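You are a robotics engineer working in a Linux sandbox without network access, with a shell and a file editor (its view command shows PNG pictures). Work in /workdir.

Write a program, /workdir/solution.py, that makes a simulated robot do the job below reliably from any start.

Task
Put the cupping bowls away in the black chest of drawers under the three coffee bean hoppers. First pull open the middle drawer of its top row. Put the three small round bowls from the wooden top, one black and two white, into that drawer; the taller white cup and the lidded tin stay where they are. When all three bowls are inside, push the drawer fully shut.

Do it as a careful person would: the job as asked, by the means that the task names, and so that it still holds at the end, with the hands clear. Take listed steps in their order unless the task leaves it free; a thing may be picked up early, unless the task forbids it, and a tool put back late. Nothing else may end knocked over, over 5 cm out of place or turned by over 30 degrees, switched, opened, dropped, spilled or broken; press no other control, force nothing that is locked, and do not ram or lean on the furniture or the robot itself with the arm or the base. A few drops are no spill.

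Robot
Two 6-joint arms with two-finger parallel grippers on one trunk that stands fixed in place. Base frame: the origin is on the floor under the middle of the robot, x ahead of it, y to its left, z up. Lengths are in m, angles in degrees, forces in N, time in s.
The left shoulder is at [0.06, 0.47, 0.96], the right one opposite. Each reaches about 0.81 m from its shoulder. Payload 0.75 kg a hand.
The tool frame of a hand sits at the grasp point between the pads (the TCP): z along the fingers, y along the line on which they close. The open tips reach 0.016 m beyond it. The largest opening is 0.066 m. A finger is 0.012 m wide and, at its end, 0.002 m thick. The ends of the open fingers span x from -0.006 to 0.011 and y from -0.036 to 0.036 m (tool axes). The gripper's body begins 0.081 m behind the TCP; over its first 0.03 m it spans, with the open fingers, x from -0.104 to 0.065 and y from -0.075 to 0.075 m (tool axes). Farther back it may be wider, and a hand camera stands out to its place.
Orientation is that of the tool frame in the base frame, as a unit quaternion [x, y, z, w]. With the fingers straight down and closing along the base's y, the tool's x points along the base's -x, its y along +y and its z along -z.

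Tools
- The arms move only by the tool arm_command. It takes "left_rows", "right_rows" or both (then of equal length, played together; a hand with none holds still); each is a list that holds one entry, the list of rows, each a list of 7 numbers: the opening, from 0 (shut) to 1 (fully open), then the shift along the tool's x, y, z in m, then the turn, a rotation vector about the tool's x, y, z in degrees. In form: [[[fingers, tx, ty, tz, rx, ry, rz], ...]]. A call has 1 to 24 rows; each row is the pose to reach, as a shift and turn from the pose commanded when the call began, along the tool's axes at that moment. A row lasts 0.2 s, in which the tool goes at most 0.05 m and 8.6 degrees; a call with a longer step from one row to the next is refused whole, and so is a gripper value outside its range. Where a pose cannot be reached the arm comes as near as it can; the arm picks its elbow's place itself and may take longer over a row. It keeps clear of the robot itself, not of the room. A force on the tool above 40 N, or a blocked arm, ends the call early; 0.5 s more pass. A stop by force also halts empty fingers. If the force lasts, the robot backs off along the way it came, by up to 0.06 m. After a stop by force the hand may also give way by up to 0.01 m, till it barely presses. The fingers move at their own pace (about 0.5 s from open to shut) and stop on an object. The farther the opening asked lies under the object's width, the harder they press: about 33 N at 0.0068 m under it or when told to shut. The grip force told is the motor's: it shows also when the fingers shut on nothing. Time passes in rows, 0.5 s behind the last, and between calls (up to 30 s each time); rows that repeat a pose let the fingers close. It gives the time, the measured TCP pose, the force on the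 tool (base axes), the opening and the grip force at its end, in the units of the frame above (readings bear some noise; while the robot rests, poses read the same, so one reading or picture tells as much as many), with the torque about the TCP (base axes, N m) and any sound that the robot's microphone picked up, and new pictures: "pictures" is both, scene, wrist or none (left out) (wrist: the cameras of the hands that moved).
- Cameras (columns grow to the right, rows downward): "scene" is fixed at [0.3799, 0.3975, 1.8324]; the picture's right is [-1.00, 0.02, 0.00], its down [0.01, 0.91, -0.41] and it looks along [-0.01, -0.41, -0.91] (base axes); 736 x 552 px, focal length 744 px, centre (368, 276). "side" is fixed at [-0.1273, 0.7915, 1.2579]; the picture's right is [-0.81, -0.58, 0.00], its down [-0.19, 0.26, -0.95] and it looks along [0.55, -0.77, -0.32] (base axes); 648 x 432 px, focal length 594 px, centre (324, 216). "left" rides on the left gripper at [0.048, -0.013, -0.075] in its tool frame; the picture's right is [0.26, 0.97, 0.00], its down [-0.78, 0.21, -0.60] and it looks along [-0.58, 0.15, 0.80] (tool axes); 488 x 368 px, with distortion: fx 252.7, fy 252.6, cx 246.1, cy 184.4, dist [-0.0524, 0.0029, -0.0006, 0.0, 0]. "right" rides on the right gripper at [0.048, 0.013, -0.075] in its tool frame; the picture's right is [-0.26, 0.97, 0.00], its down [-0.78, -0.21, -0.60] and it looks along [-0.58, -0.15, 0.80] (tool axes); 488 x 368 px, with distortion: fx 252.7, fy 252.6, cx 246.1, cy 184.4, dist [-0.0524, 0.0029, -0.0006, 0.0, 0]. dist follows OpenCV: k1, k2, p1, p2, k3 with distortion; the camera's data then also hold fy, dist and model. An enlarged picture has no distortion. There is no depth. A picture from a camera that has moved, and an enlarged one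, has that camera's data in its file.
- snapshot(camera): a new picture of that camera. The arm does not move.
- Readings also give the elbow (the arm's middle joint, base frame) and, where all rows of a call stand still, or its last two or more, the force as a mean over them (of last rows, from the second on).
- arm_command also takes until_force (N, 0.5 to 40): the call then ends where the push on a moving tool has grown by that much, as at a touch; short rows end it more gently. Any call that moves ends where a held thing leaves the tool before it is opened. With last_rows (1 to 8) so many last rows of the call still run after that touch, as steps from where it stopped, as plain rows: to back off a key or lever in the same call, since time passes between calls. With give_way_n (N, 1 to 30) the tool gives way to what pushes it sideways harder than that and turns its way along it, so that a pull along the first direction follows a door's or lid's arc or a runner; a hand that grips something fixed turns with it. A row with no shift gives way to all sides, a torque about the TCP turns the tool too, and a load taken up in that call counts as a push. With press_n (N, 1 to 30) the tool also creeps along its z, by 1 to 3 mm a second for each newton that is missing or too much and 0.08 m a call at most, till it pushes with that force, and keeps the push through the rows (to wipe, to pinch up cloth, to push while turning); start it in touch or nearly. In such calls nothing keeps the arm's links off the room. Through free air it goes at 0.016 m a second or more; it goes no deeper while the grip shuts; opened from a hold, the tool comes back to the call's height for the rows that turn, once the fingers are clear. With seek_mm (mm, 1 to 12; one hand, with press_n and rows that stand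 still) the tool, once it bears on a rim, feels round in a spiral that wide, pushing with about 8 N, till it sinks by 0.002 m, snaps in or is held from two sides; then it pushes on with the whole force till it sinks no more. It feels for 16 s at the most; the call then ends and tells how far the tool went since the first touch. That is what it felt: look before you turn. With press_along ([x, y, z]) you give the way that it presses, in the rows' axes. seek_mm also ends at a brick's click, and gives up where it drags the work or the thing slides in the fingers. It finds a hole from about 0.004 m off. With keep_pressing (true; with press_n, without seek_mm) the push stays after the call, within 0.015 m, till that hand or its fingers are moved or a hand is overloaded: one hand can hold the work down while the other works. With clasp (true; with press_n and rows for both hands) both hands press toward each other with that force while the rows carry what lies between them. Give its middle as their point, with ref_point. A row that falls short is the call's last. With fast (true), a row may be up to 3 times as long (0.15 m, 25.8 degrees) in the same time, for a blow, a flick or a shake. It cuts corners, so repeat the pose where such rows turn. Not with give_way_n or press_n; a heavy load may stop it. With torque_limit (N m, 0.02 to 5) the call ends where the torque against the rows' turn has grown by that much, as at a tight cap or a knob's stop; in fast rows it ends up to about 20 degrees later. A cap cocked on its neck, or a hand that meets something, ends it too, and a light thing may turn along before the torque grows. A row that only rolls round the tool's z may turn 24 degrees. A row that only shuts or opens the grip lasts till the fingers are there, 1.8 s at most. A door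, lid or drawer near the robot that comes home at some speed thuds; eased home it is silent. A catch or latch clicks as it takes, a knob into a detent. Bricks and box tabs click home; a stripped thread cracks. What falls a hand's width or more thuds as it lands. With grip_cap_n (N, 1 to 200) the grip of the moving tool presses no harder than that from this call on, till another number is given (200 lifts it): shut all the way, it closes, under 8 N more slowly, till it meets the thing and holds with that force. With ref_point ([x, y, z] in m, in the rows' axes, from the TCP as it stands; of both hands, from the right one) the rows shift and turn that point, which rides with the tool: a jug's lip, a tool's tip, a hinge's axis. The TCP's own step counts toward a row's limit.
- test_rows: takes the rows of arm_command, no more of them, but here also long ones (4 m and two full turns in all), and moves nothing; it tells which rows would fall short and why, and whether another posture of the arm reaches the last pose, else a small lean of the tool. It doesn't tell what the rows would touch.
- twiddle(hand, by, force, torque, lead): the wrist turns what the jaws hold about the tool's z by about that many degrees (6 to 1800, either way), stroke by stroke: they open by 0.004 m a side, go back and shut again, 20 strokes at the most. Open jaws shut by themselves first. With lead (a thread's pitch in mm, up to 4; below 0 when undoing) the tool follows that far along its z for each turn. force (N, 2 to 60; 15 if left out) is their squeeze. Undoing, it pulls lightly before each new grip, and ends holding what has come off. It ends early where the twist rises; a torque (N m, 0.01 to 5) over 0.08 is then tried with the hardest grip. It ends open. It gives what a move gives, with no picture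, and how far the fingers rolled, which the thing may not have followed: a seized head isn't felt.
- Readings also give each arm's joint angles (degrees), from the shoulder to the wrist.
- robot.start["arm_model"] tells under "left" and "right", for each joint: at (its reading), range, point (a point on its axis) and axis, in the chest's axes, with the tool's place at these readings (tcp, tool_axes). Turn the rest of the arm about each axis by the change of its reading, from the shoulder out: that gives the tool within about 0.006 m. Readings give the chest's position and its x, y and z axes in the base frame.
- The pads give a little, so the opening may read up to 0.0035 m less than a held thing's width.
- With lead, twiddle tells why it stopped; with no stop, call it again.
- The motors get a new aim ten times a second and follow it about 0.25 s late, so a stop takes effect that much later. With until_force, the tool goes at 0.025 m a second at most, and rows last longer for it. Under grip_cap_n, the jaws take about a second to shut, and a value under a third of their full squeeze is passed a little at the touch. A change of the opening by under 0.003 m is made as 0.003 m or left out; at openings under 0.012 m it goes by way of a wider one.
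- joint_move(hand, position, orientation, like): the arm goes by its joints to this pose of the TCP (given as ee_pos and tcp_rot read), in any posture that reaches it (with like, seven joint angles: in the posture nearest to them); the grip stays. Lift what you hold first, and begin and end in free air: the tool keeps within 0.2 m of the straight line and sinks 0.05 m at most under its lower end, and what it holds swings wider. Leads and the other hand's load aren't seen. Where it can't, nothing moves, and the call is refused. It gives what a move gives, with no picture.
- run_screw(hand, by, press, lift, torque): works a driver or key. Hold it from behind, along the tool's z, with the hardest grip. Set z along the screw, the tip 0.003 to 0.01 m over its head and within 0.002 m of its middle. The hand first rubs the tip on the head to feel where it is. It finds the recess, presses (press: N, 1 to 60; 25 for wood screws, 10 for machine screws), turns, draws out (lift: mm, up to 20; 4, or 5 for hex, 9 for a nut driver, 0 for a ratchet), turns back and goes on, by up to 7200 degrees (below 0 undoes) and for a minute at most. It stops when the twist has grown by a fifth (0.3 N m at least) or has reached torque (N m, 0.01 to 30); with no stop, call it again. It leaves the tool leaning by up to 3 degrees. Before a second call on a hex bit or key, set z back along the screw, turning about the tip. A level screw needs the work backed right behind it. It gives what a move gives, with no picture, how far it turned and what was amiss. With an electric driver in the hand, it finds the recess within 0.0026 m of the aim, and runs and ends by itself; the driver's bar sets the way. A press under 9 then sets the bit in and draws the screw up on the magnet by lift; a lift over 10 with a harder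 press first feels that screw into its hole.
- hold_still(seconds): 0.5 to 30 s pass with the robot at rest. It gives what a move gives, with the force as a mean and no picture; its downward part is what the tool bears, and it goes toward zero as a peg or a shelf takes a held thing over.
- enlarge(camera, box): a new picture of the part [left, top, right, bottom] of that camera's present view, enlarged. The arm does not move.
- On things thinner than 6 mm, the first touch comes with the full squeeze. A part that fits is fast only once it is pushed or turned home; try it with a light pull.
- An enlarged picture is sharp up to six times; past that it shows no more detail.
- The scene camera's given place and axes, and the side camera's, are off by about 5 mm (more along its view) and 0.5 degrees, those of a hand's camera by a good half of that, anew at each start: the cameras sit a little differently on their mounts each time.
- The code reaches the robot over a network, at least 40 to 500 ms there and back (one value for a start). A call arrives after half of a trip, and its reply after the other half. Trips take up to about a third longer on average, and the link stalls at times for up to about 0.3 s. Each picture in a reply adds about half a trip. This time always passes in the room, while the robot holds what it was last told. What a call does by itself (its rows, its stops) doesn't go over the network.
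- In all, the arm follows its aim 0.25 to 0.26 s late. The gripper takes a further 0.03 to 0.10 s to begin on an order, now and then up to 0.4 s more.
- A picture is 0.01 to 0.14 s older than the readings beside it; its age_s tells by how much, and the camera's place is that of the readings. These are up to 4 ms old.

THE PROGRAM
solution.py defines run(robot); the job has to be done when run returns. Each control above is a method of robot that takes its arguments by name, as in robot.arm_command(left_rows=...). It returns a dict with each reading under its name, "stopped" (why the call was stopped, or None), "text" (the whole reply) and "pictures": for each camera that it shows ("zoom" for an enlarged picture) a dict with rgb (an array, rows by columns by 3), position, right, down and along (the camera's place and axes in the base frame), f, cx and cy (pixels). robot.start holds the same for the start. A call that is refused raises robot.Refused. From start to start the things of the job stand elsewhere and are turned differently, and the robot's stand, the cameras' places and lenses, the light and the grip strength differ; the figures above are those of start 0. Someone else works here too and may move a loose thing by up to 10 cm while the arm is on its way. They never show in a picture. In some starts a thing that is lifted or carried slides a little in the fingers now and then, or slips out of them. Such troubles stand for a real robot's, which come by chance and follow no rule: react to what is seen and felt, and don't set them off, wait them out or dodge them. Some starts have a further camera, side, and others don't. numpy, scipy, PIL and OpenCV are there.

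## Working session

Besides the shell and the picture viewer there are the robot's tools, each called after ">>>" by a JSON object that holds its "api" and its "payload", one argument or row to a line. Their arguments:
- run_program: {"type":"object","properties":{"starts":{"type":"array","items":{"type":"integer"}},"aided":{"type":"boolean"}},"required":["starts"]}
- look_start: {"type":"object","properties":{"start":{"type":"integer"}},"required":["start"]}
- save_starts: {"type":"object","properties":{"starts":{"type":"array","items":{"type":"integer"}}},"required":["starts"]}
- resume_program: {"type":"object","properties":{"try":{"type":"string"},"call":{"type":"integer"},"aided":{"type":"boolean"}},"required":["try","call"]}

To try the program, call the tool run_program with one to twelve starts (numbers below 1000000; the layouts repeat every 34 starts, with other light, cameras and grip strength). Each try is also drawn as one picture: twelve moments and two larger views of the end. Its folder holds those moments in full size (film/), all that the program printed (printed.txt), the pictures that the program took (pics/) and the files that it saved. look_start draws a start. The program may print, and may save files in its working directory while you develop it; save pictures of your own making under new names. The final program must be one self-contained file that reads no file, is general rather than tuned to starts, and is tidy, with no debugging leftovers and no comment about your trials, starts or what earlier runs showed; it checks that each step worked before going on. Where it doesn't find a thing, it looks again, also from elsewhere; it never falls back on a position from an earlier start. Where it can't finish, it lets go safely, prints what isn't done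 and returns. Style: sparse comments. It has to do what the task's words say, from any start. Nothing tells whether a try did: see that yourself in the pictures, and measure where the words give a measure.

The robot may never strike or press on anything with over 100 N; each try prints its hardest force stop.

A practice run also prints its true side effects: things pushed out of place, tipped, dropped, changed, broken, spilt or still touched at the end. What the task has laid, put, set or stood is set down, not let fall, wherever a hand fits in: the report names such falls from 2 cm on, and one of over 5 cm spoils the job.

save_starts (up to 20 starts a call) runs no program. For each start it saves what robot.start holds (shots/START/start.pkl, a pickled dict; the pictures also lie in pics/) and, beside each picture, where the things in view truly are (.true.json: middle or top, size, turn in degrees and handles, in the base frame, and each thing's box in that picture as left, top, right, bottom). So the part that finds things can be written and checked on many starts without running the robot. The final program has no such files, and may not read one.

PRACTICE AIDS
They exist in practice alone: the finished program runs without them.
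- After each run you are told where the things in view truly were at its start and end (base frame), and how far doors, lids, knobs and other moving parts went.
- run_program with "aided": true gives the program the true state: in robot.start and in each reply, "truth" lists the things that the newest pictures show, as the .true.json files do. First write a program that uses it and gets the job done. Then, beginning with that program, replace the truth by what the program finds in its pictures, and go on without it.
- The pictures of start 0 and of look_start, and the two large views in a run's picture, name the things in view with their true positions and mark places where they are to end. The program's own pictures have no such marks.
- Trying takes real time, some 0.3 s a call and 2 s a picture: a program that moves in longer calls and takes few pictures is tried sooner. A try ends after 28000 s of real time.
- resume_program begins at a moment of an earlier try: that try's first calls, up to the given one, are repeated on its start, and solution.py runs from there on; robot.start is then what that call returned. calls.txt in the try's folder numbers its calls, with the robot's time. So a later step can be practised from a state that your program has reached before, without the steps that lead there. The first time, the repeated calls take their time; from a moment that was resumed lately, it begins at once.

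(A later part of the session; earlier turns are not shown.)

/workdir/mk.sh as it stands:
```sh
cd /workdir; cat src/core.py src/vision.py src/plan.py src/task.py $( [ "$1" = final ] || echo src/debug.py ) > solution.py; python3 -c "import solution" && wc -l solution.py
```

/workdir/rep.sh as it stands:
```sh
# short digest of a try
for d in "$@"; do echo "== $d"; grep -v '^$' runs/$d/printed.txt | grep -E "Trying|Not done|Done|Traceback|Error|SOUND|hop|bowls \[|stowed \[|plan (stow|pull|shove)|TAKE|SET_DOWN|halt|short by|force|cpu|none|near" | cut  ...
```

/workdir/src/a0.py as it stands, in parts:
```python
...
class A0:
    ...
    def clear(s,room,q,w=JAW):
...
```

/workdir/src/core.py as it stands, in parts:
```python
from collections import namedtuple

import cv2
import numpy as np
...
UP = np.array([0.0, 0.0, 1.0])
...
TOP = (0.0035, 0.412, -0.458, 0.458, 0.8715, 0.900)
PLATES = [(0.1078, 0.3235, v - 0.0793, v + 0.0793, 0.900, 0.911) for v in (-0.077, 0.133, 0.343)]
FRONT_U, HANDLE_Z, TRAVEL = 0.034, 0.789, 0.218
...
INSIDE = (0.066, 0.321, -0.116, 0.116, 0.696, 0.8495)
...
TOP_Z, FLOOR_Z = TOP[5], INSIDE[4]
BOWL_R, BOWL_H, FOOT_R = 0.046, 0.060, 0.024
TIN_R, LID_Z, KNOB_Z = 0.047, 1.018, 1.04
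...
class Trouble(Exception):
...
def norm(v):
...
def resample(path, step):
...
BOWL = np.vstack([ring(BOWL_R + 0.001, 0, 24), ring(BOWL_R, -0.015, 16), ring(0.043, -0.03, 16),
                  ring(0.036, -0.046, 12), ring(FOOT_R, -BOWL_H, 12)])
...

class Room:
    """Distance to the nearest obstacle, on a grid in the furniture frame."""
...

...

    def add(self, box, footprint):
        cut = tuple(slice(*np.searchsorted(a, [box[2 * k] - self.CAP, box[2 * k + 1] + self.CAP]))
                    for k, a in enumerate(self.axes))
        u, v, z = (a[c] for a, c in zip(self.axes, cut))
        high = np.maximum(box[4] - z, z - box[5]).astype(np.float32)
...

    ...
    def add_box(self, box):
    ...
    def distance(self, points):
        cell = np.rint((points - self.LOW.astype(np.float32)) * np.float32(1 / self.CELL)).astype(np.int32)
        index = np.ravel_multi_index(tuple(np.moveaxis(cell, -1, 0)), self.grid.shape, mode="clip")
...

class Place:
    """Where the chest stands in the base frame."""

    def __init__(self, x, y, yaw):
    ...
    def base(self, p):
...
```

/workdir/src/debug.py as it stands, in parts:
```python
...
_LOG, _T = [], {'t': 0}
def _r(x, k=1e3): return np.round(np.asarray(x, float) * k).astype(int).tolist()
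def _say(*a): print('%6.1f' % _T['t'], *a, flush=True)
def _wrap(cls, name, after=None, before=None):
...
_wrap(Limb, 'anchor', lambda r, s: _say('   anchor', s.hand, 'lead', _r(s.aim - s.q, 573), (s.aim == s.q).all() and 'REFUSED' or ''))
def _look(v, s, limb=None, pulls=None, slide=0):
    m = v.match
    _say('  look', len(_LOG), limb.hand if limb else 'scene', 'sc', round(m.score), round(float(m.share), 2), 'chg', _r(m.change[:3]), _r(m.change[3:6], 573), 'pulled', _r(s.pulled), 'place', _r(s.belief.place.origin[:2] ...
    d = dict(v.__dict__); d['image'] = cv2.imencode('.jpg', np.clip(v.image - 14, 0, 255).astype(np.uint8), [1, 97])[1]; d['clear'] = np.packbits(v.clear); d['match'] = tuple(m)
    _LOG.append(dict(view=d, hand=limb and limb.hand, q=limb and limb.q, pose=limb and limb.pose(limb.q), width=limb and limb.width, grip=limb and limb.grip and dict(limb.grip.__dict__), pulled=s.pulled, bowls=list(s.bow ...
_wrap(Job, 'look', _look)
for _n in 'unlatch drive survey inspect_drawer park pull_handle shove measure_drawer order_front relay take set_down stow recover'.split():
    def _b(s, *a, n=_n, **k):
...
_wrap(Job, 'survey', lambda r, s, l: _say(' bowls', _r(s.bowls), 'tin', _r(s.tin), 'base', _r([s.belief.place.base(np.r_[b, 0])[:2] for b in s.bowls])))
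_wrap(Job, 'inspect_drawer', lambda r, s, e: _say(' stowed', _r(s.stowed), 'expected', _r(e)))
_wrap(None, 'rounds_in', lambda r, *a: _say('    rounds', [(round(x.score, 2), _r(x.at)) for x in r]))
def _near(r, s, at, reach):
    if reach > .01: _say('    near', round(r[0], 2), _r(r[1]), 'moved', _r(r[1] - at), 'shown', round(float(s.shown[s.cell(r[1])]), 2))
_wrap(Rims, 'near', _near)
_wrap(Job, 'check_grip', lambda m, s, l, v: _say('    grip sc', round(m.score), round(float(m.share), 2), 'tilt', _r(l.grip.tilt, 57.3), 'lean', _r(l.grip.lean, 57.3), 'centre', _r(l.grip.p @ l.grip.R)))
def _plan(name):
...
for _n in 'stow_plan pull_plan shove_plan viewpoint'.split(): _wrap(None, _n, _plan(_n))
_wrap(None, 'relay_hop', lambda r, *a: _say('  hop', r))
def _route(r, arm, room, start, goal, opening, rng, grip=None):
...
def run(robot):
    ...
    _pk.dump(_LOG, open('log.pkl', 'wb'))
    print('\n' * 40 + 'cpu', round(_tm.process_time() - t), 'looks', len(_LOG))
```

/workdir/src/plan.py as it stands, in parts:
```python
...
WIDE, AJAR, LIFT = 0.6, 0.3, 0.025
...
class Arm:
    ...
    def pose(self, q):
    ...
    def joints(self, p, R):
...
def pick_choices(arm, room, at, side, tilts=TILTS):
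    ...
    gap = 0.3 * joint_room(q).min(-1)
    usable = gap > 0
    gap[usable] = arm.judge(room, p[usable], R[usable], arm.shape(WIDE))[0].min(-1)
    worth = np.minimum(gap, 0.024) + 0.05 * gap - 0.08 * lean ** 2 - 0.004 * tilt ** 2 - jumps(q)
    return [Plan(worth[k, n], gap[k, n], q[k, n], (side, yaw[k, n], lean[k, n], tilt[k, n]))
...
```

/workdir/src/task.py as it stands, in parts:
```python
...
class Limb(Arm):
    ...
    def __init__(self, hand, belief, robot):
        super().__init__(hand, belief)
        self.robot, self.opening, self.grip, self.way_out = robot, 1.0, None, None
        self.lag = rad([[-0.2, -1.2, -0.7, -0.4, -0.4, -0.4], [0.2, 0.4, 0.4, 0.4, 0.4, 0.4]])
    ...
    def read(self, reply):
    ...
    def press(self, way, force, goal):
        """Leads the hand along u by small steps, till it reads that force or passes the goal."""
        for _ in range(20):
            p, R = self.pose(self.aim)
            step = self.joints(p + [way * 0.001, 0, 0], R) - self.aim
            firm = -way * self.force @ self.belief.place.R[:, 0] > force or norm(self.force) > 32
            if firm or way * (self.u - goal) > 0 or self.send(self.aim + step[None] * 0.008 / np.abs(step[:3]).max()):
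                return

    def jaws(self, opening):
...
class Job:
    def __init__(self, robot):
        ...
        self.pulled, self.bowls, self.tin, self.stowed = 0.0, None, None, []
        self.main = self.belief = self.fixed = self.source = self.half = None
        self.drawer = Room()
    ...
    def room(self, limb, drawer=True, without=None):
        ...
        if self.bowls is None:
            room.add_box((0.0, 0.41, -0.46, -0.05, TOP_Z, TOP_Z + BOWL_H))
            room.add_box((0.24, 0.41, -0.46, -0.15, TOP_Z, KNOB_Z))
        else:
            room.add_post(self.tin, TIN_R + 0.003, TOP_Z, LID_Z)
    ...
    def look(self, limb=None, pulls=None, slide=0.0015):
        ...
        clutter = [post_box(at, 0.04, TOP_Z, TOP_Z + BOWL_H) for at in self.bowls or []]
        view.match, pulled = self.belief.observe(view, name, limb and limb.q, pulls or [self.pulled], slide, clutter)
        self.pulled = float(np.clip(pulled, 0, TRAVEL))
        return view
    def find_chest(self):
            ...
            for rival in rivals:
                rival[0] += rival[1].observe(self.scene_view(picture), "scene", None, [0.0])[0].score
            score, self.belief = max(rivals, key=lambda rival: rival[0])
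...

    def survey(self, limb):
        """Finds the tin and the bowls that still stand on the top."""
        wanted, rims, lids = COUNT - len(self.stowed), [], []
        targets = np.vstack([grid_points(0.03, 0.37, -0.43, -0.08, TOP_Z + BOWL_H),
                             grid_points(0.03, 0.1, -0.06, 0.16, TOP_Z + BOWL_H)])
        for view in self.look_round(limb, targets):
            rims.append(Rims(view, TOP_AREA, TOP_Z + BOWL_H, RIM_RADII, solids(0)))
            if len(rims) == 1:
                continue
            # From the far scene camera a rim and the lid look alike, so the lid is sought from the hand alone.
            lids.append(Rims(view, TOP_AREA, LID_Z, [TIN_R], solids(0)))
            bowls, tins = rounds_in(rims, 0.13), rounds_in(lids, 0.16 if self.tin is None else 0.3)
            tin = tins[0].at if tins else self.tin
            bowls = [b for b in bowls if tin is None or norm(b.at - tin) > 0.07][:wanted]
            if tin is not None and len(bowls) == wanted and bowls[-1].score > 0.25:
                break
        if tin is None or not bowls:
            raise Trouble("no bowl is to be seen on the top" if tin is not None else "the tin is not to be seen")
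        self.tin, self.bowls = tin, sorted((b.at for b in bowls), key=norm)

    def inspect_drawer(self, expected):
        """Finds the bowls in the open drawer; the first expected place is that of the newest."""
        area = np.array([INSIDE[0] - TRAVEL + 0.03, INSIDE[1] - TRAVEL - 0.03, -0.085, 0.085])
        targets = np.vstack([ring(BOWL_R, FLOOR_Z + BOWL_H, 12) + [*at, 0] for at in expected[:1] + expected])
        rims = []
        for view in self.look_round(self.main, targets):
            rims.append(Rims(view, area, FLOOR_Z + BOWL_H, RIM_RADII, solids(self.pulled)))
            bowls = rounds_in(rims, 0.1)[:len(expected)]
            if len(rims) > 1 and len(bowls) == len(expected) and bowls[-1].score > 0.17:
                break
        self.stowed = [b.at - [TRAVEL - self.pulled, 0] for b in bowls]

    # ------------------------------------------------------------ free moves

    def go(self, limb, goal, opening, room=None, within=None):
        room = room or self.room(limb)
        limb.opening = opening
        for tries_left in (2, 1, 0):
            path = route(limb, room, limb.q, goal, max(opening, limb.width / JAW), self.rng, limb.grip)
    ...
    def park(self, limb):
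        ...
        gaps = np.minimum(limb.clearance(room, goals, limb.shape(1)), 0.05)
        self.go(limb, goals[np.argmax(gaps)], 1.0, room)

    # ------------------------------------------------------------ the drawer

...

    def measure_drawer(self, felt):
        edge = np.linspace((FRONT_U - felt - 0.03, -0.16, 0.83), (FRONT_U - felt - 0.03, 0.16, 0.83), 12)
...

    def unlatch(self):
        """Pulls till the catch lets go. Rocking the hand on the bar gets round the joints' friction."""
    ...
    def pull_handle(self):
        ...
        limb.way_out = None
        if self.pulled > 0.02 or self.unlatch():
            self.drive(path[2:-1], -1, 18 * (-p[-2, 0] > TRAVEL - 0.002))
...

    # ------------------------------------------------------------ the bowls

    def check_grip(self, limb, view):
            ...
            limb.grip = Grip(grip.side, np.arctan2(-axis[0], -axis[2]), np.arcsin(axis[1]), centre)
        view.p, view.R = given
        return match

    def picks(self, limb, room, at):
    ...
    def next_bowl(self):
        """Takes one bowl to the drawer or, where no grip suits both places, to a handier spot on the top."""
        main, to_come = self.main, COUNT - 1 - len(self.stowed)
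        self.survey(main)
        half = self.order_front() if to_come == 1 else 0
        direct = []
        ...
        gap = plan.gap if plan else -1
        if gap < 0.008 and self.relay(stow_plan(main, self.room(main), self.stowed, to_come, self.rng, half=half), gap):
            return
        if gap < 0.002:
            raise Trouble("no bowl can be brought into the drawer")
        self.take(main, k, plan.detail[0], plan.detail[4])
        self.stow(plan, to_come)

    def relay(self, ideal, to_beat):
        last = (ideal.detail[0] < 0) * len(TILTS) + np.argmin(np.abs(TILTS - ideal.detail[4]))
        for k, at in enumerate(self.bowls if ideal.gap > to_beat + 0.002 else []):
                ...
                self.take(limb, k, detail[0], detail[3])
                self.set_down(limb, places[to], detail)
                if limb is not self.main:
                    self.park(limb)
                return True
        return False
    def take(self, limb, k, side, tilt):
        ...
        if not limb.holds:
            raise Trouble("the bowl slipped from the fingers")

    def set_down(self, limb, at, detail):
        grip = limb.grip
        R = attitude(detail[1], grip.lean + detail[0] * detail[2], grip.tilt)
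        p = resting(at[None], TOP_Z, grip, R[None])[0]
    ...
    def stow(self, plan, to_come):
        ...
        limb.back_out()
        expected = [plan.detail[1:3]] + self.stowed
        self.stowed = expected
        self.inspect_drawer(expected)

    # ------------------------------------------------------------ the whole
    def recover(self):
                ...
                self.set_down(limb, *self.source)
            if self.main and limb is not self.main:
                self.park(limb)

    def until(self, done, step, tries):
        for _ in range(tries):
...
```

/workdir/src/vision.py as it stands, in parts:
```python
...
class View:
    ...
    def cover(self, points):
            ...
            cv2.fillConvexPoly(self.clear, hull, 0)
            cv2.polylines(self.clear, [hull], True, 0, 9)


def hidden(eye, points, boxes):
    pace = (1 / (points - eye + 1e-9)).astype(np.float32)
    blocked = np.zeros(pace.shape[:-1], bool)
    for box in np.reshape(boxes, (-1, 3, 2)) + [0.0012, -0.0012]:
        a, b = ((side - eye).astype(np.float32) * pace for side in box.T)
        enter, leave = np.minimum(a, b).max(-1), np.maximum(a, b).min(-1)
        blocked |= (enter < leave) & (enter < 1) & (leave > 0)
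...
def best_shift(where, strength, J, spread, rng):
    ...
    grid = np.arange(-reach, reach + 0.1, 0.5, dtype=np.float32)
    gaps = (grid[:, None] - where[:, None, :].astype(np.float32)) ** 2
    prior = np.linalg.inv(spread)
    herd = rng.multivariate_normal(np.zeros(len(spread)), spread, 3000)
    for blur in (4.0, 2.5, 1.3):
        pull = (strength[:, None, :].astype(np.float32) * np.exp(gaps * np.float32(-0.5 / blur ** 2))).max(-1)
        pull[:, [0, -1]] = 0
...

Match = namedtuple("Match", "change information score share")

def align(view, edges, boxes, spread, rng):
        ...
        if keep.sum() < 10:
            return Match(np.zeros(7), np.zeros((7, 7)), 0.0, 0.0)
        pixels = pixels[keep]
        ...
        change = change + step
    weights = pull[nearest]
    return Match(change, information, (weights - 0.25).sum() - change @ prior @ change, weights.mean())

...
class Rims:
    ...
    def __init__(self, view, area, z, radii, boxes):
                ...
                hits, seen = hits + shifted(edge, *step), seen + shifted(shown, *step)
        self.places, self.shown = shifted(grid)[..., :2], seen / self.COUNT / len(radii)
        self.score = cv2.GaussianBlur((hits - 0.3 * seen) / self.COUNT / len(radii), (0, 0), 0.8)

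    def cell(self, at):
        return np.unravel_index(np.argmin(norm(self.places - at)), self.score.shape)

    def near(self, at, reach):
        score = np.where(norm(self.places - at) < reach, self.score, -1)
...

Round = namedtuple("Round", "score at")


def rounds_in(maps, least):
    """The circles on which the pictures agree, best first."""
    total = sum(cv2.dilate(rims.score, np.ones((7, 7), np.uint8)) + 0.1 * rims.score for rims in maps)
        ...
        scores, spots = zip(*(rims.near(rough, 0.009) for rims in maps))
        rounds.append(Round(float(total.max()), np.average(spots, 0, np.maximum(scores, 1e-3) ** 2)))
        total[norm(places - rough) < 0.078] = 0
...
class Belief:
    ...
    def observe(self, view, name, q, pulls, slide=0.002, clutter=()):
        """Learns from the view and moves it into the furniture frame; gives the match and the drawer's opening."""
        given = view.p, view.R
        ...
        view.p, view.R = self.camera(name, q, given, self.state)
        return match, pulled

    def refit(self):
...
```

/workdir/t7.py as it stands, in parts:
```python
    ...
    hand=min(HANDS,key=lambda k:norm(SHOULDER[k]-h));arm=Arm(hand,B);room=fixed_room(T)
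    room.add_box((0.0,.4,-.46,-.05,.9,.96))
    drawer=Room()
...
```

```bash
cd /workdir && python3 - <<'EOF'
def edit(f):
    global s,name
    name=f;s=open(f).read()
def rep(a,b):
    global s
    assert s.count(a)==1,(s.count(a),a)
    s=s.replace(a,b)
def cut(a,b,new):
    global s
    i=s.index(a);j=s.index(b,i);s=s[:i]+new+s[j:]
def save(): open(name,'w').write(s)

edit('src/core.py')
rep("from collections import namedtuple\n","from collections import namedtuple\nfrom copy import copy\n")
cut("class Room:","    def add(self, box, footprint)",'''def graded_axis(low, fine_low, fine_high, high):
    """Grid lines that are closer in the middle span, and the nearest line's number for each millimetre."""
    lines = np.r_[np.arange(low, fine_low, 9), np.arange(fine_low, fine_high, 3), np.arange(fine_high, high, 9)]
    return np.float32(lines / 1000), np.abs(np.arange(low, high)[:, None] + 0.5 - lines).argmin(1)


class Room:
    """Distance to the nearest obstacle, on a grid in the furniture frame."""
    CAP = 0.06
    AXES, NEAREST = zip(graded_axis(-600, -400, 400, 480), graded_axis(-900, -480, 200, 700),
                        graded_axis(660, 680, 1060, 1560))

    def __init__(self, grid=None):
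        shape = [len(a) for a in self.AXES]
        self.grid = np.full(shape, round(self.CAP * 2000), np.int8) if grid is None else grid.copy()

    def copy(self):
        return Room(self.grid)

''')
rep("for k, a in enumerate(self.axes))","for k, a in enumerate(self.AXES))")
rep("zip(self.axes, cut)","zip(self.AXES, cut)")
cut("        cell = np.rint((points - self.LOW","\n\nclass Place",'''        index = 0
        for k, (axis, nearest) in enumerate(zip(self.AXES, self.NEAREST)):
            index = index * len(axis) + nearest.take(((points[..., k] - axis[0]) * 1000).astype(int), mode="clip")
        return self.grid.take(index) * np.float32(0.0005)
''')
save()

edit('src/vision.py')
rep('''            cv2.polylines(self.clear, [hull], True, 0, 9)
''','''            cv2.polylines(self.clear, [hull], True, 0, 9)

    def without(self, things):
        view = copy(self)
        view.clear = self.clear.copy()
        for points in things:
            view.cover(points)
        return view
''')
rep('''    gaps = (grid[:, None] - where[:, None, :].astype(np.float32)) ** 2
''','''    strongest = np.argsort(-strength, axis=1)[:, None, :24]
    where, strength = (np.take_along_axis(np.float32(x[:, None]), strongest, 2) for x in (where, strength))
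    gaps = (grid[:, None] - where) ** 2
''')
rep("(strength[:, None, :].astype(np.float32) * np.exp(","(strength * np.exp(")
rep('''        self.places, self.shown = shifted(grid)[..., :2], seen / self.COUNT / len(radii)
''','''        self.places = shifted(grid)[..., :2]
''')
cut("    def cell(self, at):","    def near(self","")
rep('''        """Learns from the view and moves it into the furniture frame; gives the match and the drawer's opening."""''','''        """Learns from the view and moves it into the furniture frame; gives the fit's score and the drawer's opening."""''')
rep("        return match, pulled\n","        return match.score, pulled\n")
rep('Match = namedtuple("Match", "change information score share")','Match = namedtuple("Match", "change information score")')
rep("np.zeros((7, 7)), 0.0, 0.0)","np.zeros((7, 7)), 0.0)")
rep('''    weights = pull[nearest]
    return Match(change, information, (weights - 0.25).sum() - change @ prior @ change, weights.mean())''','''    return Match(change, information, (pull[nearest] - 0.25).sum() - change @ prior @ change)''')
save()

edit('src/plan.py')
rep('''    usable = gap > 0
    gap[usable] = arm.judge(room, p[usable], R[usable], arm.shape(WIDE))[0].min(-1)
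''','''    for k, usable in enumerate(gap > 0):
        gap[k, usable] = arm.judge(room, p[k, usable], R[k, usable], arm.shape(WIDE))[0].min(-1)
''')
save()

edit('src/task.py')
rep('''        """Leads the hand along u by small steps, till it reads that force or passes the goal."""
        for _ in range(20):
            p, R = self.pose(self.aim)
            step = self.joints(p + [way * 0.001, 0, 0], R) - self.aim
            firm = -way * self.force @ self.belief.place.R[:, 0] > force or norm(self.force) > 32
            if firm or way * (self.u - goal) > 0 or self.send(self.aim + step[None] * 0.008 / np.abs(step[:3]).max()):
                return
''','''        """Leads the hand along u by small steps; tells whether it met that force before it passed the goal."""
        for _ in range(20):
            if way * (self.u - goal) > 0:
                return False
            p, R = self.pose(self.aim)
            step = self.joints(p + [way * 0.001, 0, 0], R) - self.aim
            firm = -way * self.force @ self.belief.place.R[:, 0] > force or norm(self.force) > 32
            if firm or self.send(self.aim + step[None] * 0.008 / np.abs(step[:3]).max()):
                break
        return True
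''')
rep('''            room.add_box((0.0, 0.41, -0.46, -0.05, TOP_Z, TOP_Z + BOWL_H))
            room.add_box((0.24, 0.41, -0.46, -0.15, TOP_Z, KNOB_Z))
''','''            room.add_box((*TOP[:4], TOP_Z, TOP_Z + BOWL_H))
            room.add_box((PLATES[0][0], *TOP[1:3], PLATES[0][2], TOP_Z, KNOB_Z))
''')
rep('''        view.match, pulled = self.belief.observe(view, name, limb and limb.q, pulls or [self.pulled], slide, clutter)
''','''        pulled = self.belief.observe(view, name, limb and limb.q, pulls or [self.pulled], slide, clutter)[1]
''')
rep('"scene", None, [0.0])[0].score','"scene", None, [0.0])[0]')
cut("    def survey(self, limb):","    # ------------------------------------------------------------ free moves",'''    def survey(self, limb):
        """Finds the tin and the bowls that still stand on the top."""
        wanted, views, rims = COUNT - len(self.stowed), [], []
        targets = np.vstack([grid_points(0.03, 0.37, -0.43, -0.08, TOP_Z + BOWL_H),
                             grid_points(0.03, 0.1, -0.06, 0.16, TOP_Z + BOWL_H)])
        if self.tin is None:
            targets = np.vstack([targets, grid_points(0.26, 0.4, -0.4, -0.18, LID_Z)])
        for view in self.look_round(limb, targets):
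            views.append(view)
            rims.append(Rims(view, TOP_AREA, TOP_Z + BOWL_H, RIM_RADII, solids(0)))
            if len(views) == 1:
                continue
            # A rim and the lid look alike, so the bowls are blanked out before the lid is sought.
            bowls = rounds_in(rims, 0.2 + 0.04 * len(views))[:wanted]
            blanks = [BOWL + [*at, TOP_Z + BOWL_H] for at in bowls]
            lids = [Rims(view.without(blanks), TOP_AREA, LID_Z, [TIN_R], solids(0)) for view in views]
            tins = rounds_in(lids, (0.14 if self.tin is None else 0.3) + 0.02 * len(views))
            tin = tins[0] if tins else self.tin
            bowls = [at for at in bowls if tin is None or norm(at - tin) > 0.07]
            if tin is not None and len(bowls) == wanted:
                break
        if tin is None:
            raise Trouble("the tin is not to be seen")
        self.tin, self.bowls = tin, sorted(bowls, key=norm)

    def inspect_drawer(self, count):
        """Looks for that many bowls in the open drawer, most keenly for the newest."""
        area = np.array([INSIDE[0] - TRAVEL + 0.03, INSIDE[1] - TRAVEL - 0.03, -0.085, 0.085])
        spots = self.stowed + (self.stowed[-1:] if len(self.stowed) == count else [*CORNERS, (0, 0)])
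        rims = []
        for view in self.look_round(self.main, np.vstack([BOWL[:24:2] + [*at, FLOOR_Z + BOWL_H] for at in spots])):
            rims.append(Rims(view, area, FLOOR_Z + BOWL_H, RIM_RADII, solids(self.pulled)))
            bowls = rounds_in(rims, 0.15 + 0.03 * len(rims))[:count]
            if len(rims) > 1 and len(bowls) == count:
                break
        self.stowed = [at - [TRAVEL - self.pulled, 0] for at in bowls]

''')
cut("    def measure_drawer(self, felt):","    def unlatch(self):",'''    def measure_drawer(self, felt, stop=None):
        """Looks how far the drawer is open; tells whether it is at the stop that the hand has felt."""
        before, self.pulled = self.pulled, float(np.clip(felt, 0, TRAVEL)) if stop is None else stop
        edge = np.linspace((-self.pulled, -0.16, 0.83), (-self.pulled, 0.16, 0.83), 12)
        limb, room = self.main, self.room(self.main)
        targets = np.vstack([edge, edge + [0.045, 0, 0.04], edge * [0, 1, 0] + [0, 0, TOP_Z]])
        self.go(limb, viewpoint(limb, limb.lens, room, limb.q, targets, np.ones(len(targets)), solids(self.pulled),
                                self.rng).path, 1.0, room)
        others = [x for x in (before, (before + self.pulled) / 2) if abs(x - self.pulled) > 0.06]
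        self.look(limb, [self.pulled] + others, 0.006 if stop is None else 0.002)
        return stop is not None and abs(self.pulled - stop) < 0.008

    def drive(self, path, way, to_stop):
        """Takes the drawer along the hand's path and eases it to its end; tells whether a stop was felt there."""
        limb, path = self.main, resample(path, 0.004)
        u = limb.pose(path)[0][:, 0]
        first = min(np.searchsorted(way * u, way * limb.u + 0.005), len(path) - 2)
        ease = max(np.searchsorted(way * u, way * u[-1] - 0.015), first + 1)
        halt = limb.follow(path[first:ease], 0.009, free=False) or limb.follow(path[ease:], 0.002, free=False)
        firm = to_stop and (halt or limb.press(way, 20 if way > 0 else 17, u[-1] + way * 0.016))
        if firm and not halt and way * (u[-1] - limb.u) > 0.002:
            limb.press(way, 30, u[-1])
        return bool(firm) and way * (u[-1] - limb.u) < 0.005

''')
cut("        if self.pulled > 0.02 or self.unlatch():","    # ------------------------------------------------------------ the bowls",'''        loose = self.pulled > 0.02 or self.unlatch()
        at_stop = loose and self.drive(path[2:-1], -1, -p[-2, 0] > TRAVEL - 0.002)
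        limb.anchor()
        p, R = limb.pose(limb.q)
        limb.jaws(0.4)
        limb.follow([limb.joints(p - 0.032 * R[:, 2], R), limb.joints(p - 0.034 * R[:, 2] + 0.02 * UP, R)], SLOW)
        return self.measure_drawer(-p[0], TRAVEL if at_stop else None)

    def shove(self, way):
        limb, pulled, stop = self.main, self.pulled, 0.0 if way > 0 else TRAVEL
        plan, p, R = self.stroke(lambda arm, room: shove_plan(arm, room, self.drawer, pulled, way, self.rng), 0.0)
        limb.way_out, goal = None, pulled - way * plan.detail[-1]
        at_stop = self.drive(limb.joints(p, R)[1:-2], way, abs(goal - stop) < 0.002)
        here, R = limb.pose(limb.q)
        limb.follow(limb.joints(here + p[-2:] - p[-3], np.array([R] * 2)), 0.012)
        return self.measure_drawer(goal + p[-3, 0] - here[0], stop if at_stop else None)

    def open_drawer(self):
        at_stop = self.pull_handle() if self.pulled < 0.11 else self.shove(-1)
        return at_stop or self.pulled > TRAVEL - 0.003

''')
rep('''        view.p, view.R = given
        return match
''','''        view.p, view.R = given
''')
rep('''        main, to_come = self.main, COUNT - 1 - len(self.stowed)
        self.survey(main)
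        half =''','''        main = self.main
        self.survey(main)
        if len(self.bowls) + len(self.stowed) < COUNT:
            self.inspect_drawer(COUNT - len(self.bowls))
        if len(self.stowed) == COUNT:
            return True
        if not self.bowls:
            raise Trouble("a bowl is to be seen neither on the top nor in the drawer")
        to_come = COUNT - 1 - len(self.stowed)
        half =''')
rep('''half=half), gap):
            return
''','''half=half), gap):
            return False
''')
rep('''        self.stow(plan, to_come)

''','''        self.stow(plan, to_come)
        return len(self.stowed) == COUNT

''')
rep('''            raise Trouble("the bowl slipped from the fingers")

    def set_down''','''            raise Trouble("the bowl slipped from the fingers")
        if limb.grip.p @ limb.grip.R[:, 2] < -0.006:
            raise Trouble("the bowl has slid toward the fingertips")

    def set_down''')
rep('''        expected = [plan.detail[1:3]] + self.stowed
        self.stowed = expected
        self.inspect_drawer(expected)
''','''        self.stowed.append(plan.detail[1:3])
        self.inspect_drawer(len(self.stowed))
''')
i=s.index("    def until(self")
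s=s[:i]+'''    def achieve(self, step, tries):
        """Repeats the step till it tells that its aim is reached."""
        last = "the tries are used up"
        for _ in range(tries):
            try:
                self.recover()
                if step():
                    return
            except Trouble as trouble:
                print("Trying again:", trouble)
                last = trouble
        raise Trouble(last)

    def run(self):
        for limb in self.limbs.values():
            limb.anchor()
        self.find_chest()
        self.measure_drawer(0.0)
        self.achieve(self.open_drawer, 6)
        self.achieve(self.next_bowl, 16)
        self.achieve(lambda: self.shove(1), 5)

    def withdraw(self):
        for step in (self.recover, lambda: self.park(self.main)) if self.main else ():
            try:
                step()
            except (Trouble, self.robot.Refused) as trouble:
                print("While withdrawing:", trouble)


def run(robot):
    job = Job(robot)
    try:
        job.run()
        outcome = "Done: the three bowls are in the drawer and it is shut."
    except (Trouble, robot.Refused) as trouble:
        outcome = (f"Not done: {trouble}. {len(job.stowed)} of {COUNT} bowls are in the drawer, "
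                   f"which stands {job.pulled:.3f} m open.")
    job.withdraw()
    print(outcome)
'''
rep('''            if self.main and limb is not self.main:
                self.park(limb)
''','''            if limb is not self.main and not limb.parked:
                self.park(limb)
''')
rep('''        self.go(limb, goals[np.argmax(gaps)], 1.0, room)
''','''        self.go(limb, goals[np.argmax(gaps)], 1.0, room)
        limb.parked = True
''')
rep("        limb.opening = opening\n        for tries_left","        limb.opening, limb.parked = opening, False\n        for tries_left")
rep("self.robot, self.opening, self.grip, self.way_out = robot, 1.0, None, None","self.robot, self.opening, self.grip, self.way_out, self.parked = robot, 1.0, None, None, False")
rep("self.main = self.belief = self.fixed = self.source = self.half = None","self.main = self.belief = self.fixed = self.source = None")
rep('''                self.set_down(limb, places[to], detail)
                if limb is not self.main:
                    self.park(limb)
''','''                self.set_down(limb, places[to], detail)
''')
save()

edit('src/vision.py')
cut('Round = namedtuple(','def rounds_in','')
rep('''    """The circles on which the pictures agree, best first."""''','''    """The middles of the circles on which the pictures agree, best first."""''')
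rep("rounds.append(Round(float(total.max()), np.average(spots, 0, np.maximum(scores, 1e-3) ** 2)))","rounds.append(np.average(spots, 0, np.maximum(scores, 1e-3) ** 2))")
save()

edit('src/debug.py')
rep("def _say(*a): print('%6.1f' % _T['t'], *a, flush=True)","""import resource as _rs, builtins as _bi
_F = open('log.txt', 'w')
def print(*a): _bi.print(*a); _bi.print(*a, file=_F, flush=True)
def _say(*a): _bi.print('%6.1f' % _T['t'], *a, file=_F, flush=True)""")
rep("    m = v.match\n","    m = _T['m']\n")
rep("round(m.score), round(float(m.share), 2), 'chg'","round(m.score), 'chg'")
rep("; d['match'] = tuple(m)","")
rep("def _look(v,","def _al(m, view, edges, boxes, *a):\n    _T['gm'] = m\n    if boxes and (_T.get('m') is None or m.score > _T['m'].score): _T['m'] = m\n_wrap(None, 'align', _al)\n_wrap(Belief, 'observe', before=lambda *a: _T.update(m=None))\ndef _look(v,")
rep("lambda r, s, e: _say(' stowed', _r(s.stowed), 'expected', _r(e)))","lambda r, s, e: _say(' stowed', _r(s.stowed)), lambda s, e: _say(' expected', _r(s.stowed)))")
rep("lambda r, *a: _say('    rounds', [(round(x.score, 2), _r(x.at)) for x in r]))","lambda r, maps, least: _say('    rounds', [([round(m.near(x, .009)[0], 2) for m in maps], _r(x)) for x in r]))")
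rep(", 'shown', round(float(s.shown[s.cell(r[1])]), 2))",")")
rep("round(m.score), round(float(m.share), 2), 'tilt'","round(_T['gm'].score), 'tilt'")
rep(" set_down stow recover'"," set_down stow'")
rep("_wrap(None, 'relay_hop'","_wrap(Job, 'drive', lambda r, *a: _say('  drive ->', r))\n_wrap(None, 'relay_hop'")
rep("print('\\n' * 40 + 'cpu', round(_tm.process_time() - t), 'looks', len(_LOG))","print('cpu', round(_tm.process_time() - t), 'looks', len(_LOG), 'MB', _rs.getrusage(_rs.RUSAGE_SELF).ru_maxrss // 1024)")
save()
EOF
sh mk.sh; sed -i 's/printed.txt/log.txt/' rep.sh; sed -i 's/room.add_box((0.0,.4,-.46,-.05,.9,.96))/room.add_box((*TOP[:4],.9,.96));room.add_box((PLATES[0][0], *TOP[1:3], PLATES[0][2], TOP_Z, KNOB_Z))/' t7.py; /usr/bin/time -v python3 t7.py 0 1 2 4 5 11 2>&1 | grep -E "gap|Maximum res|Error|line"
```

```text
1600 solution.py
bash: line 494: /usr/bin/time: No such file or directory
```

```bash
cd /workdir && sed -i 's/        if firm and not halt and way \* (u\[-1\] - limb.u) > 0.002:/        if firm and not halt and way > 0 and limb.u < u[-1] - 0.002:/' src/task.py && sh mk.sh; echo 'import resource;print("MB",resource.getrusage(0).ru_maxrss//1024)' >> t7.py; python3 t7.py 0 1 2 4 5 11 2>&1 | cut -c1-110
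```

```text
1600 solution.py
0 left [-0.38  0.24  0.96] pull gap 9.0 -1.0 0 [ 54.  -0. -34.   0.] 143 [[-48.0, 31.0, 127.0, 116.0, 41.0, -6
    shove -1 gap -1.5 [210.   0.   1.  -4.  25.   1.] [ -0. 828.  75.] [[-37.0, 19.0, 108.0, 1.0, 54.0, 112.0]
    shove 1 gap 20.0 [361.  29.   0.  -1.  29.   1.] [ -2. 840. 188.] [[-71.0, 0.0, 140.0, 46.0, 39.0, -109.0]
    shove 1 gap 18.0 [88. 72.  5.  2.  3. -3.] [ -3. 826.  30.] [[-56.0, 33.0, 128.0, 112.0, 64.0, 111.0], [-5
1 left [-0.21  0.3   0.96] pull gap 21.0 1.0 -23 [ 59.  19. -15.   5.] 218 [[-38.0, 41.0, 109.0, 62.0, 72.0, 1
    shove 1 gap 22.0 [360.  52.   3.  -2.  27.  -2.] [ -8. 826. 218.] [[-69.0, 26.0, 119.0, 47.0, 74.0, -146.0
2 right [-0.26 -0.42  0.96] pull gap 31.0 1.0 0 [60. -0.  0.  0.] 218 [[33.0, 45.0, 98.0, -80.0, 60.0, 48.0], 
    shove 1 gap 22.0 [91. 76. -1. -1.  4.  1.] [  1. 826. 218.] [[62.0, 49.0, 93.0, -67.0, 90.0, 53.0], [34.0,
4 left [-0.38  0.34  0.96] pull gap 9.0 -1.0 1 [ 54.   0. -34.  -0.] 143 [[-58.0, 38.0, 108.0, 93.0, 43.0, -47
    shove -1 gap -1.5 [210.   0.   1.  -4.  25.   0.] [  1. 828.  75.] [[-47.0, 30.0, 90.0, 1.0, 62.0, 102.0],
    shove 1 gap 20.0 [-1. 29.  0. -1. 29. -0.] [ -2. 840. 188.] [[-76.0, 14.0, 120.0, 40.0, 47.0, -104.0], [-6
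    shove 1 gap 18.0 [-0. 73. -1. -0.  2.  0.] [  3. 826.  30.] [[-62.0, 38.0, 115.0, 108.0, 62.0, -153.0], [-
5 right [-0.06 -0.62  0.96] pull gap 20.0 1.0 -25 [ 61.  25. -17.   6.] 218 [[56.0, 59.0, 69.0, -78.0, 61.0, 4
    shove 1 gap 20.0 [352.  53.  25.   5.  25.  -8.] [-37. 826. 218.] [[75.0, 61.0, 50.0, -59.0, 78.0, 134.0],
11 right [-0.16 -0.42  0.96] pull gap 22.0 1.0 9 [59. -5. -3. -1.] 218 [[46.0, 47.0, 93.0, -64.0, 71.0, 45.0],
    shove 1 gap 22.0 [367.  69.  -3.  -5.  11.   2.] [  4. 826. 218.] [[72.0, 51.0, 81.0, -54.0, 96.0, 132.0],
MB 145
```

```bash
cd /workdir && python3 - <<'EOF'
s=open('src/task.py').read()
def rep(a,b):
    global s
    assert s.count(a)==1,(s.count(a),a)
    s=s.replace(a,b)
rep('''            room.add_box((*TOP[:4], TOP_Z, TOP_Z + BOWL_H))
            room.add_box((PLATES[0][0], *TOP[1:3], PLATES[0][2], TOP_Z, KNOB_Z))
''','''            room.add_box((*TOP[:4], TOP_Z, KNOB_Z))
''')
rep('''        self.measure_drawer(0.0)
        self.achieve(self.open_drawer, 6)
''','''        self.achieve(self.take_stock, 3)
        self.achieve(self.open_drawer, 6)
''')
rep('''    def inspect_drawer(self, count):''','''    def take_stock(self):
        self.measure_drawer(0.0)
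        self.survey(self.main)
        return True

    def inspect_drawer(self, count):''')
open('src/task.py','w').write(s)
EOF
sh mk.sh; cat > rep.sh <<'EOF'
# short digest of a try
for d in "$@"; do echo "== $d"; grep -E "Trying|Not done|Done|While|Traceback|Error|SOUND|hop|tin \[|stowed \[|drive ->|halt|short by|stopped|REFUSED|cpu|none" runs/$d/log.txt | sed 's/ base.*//' | cut -c1-130; done
EOF
```

```text
1604 solution.py
```

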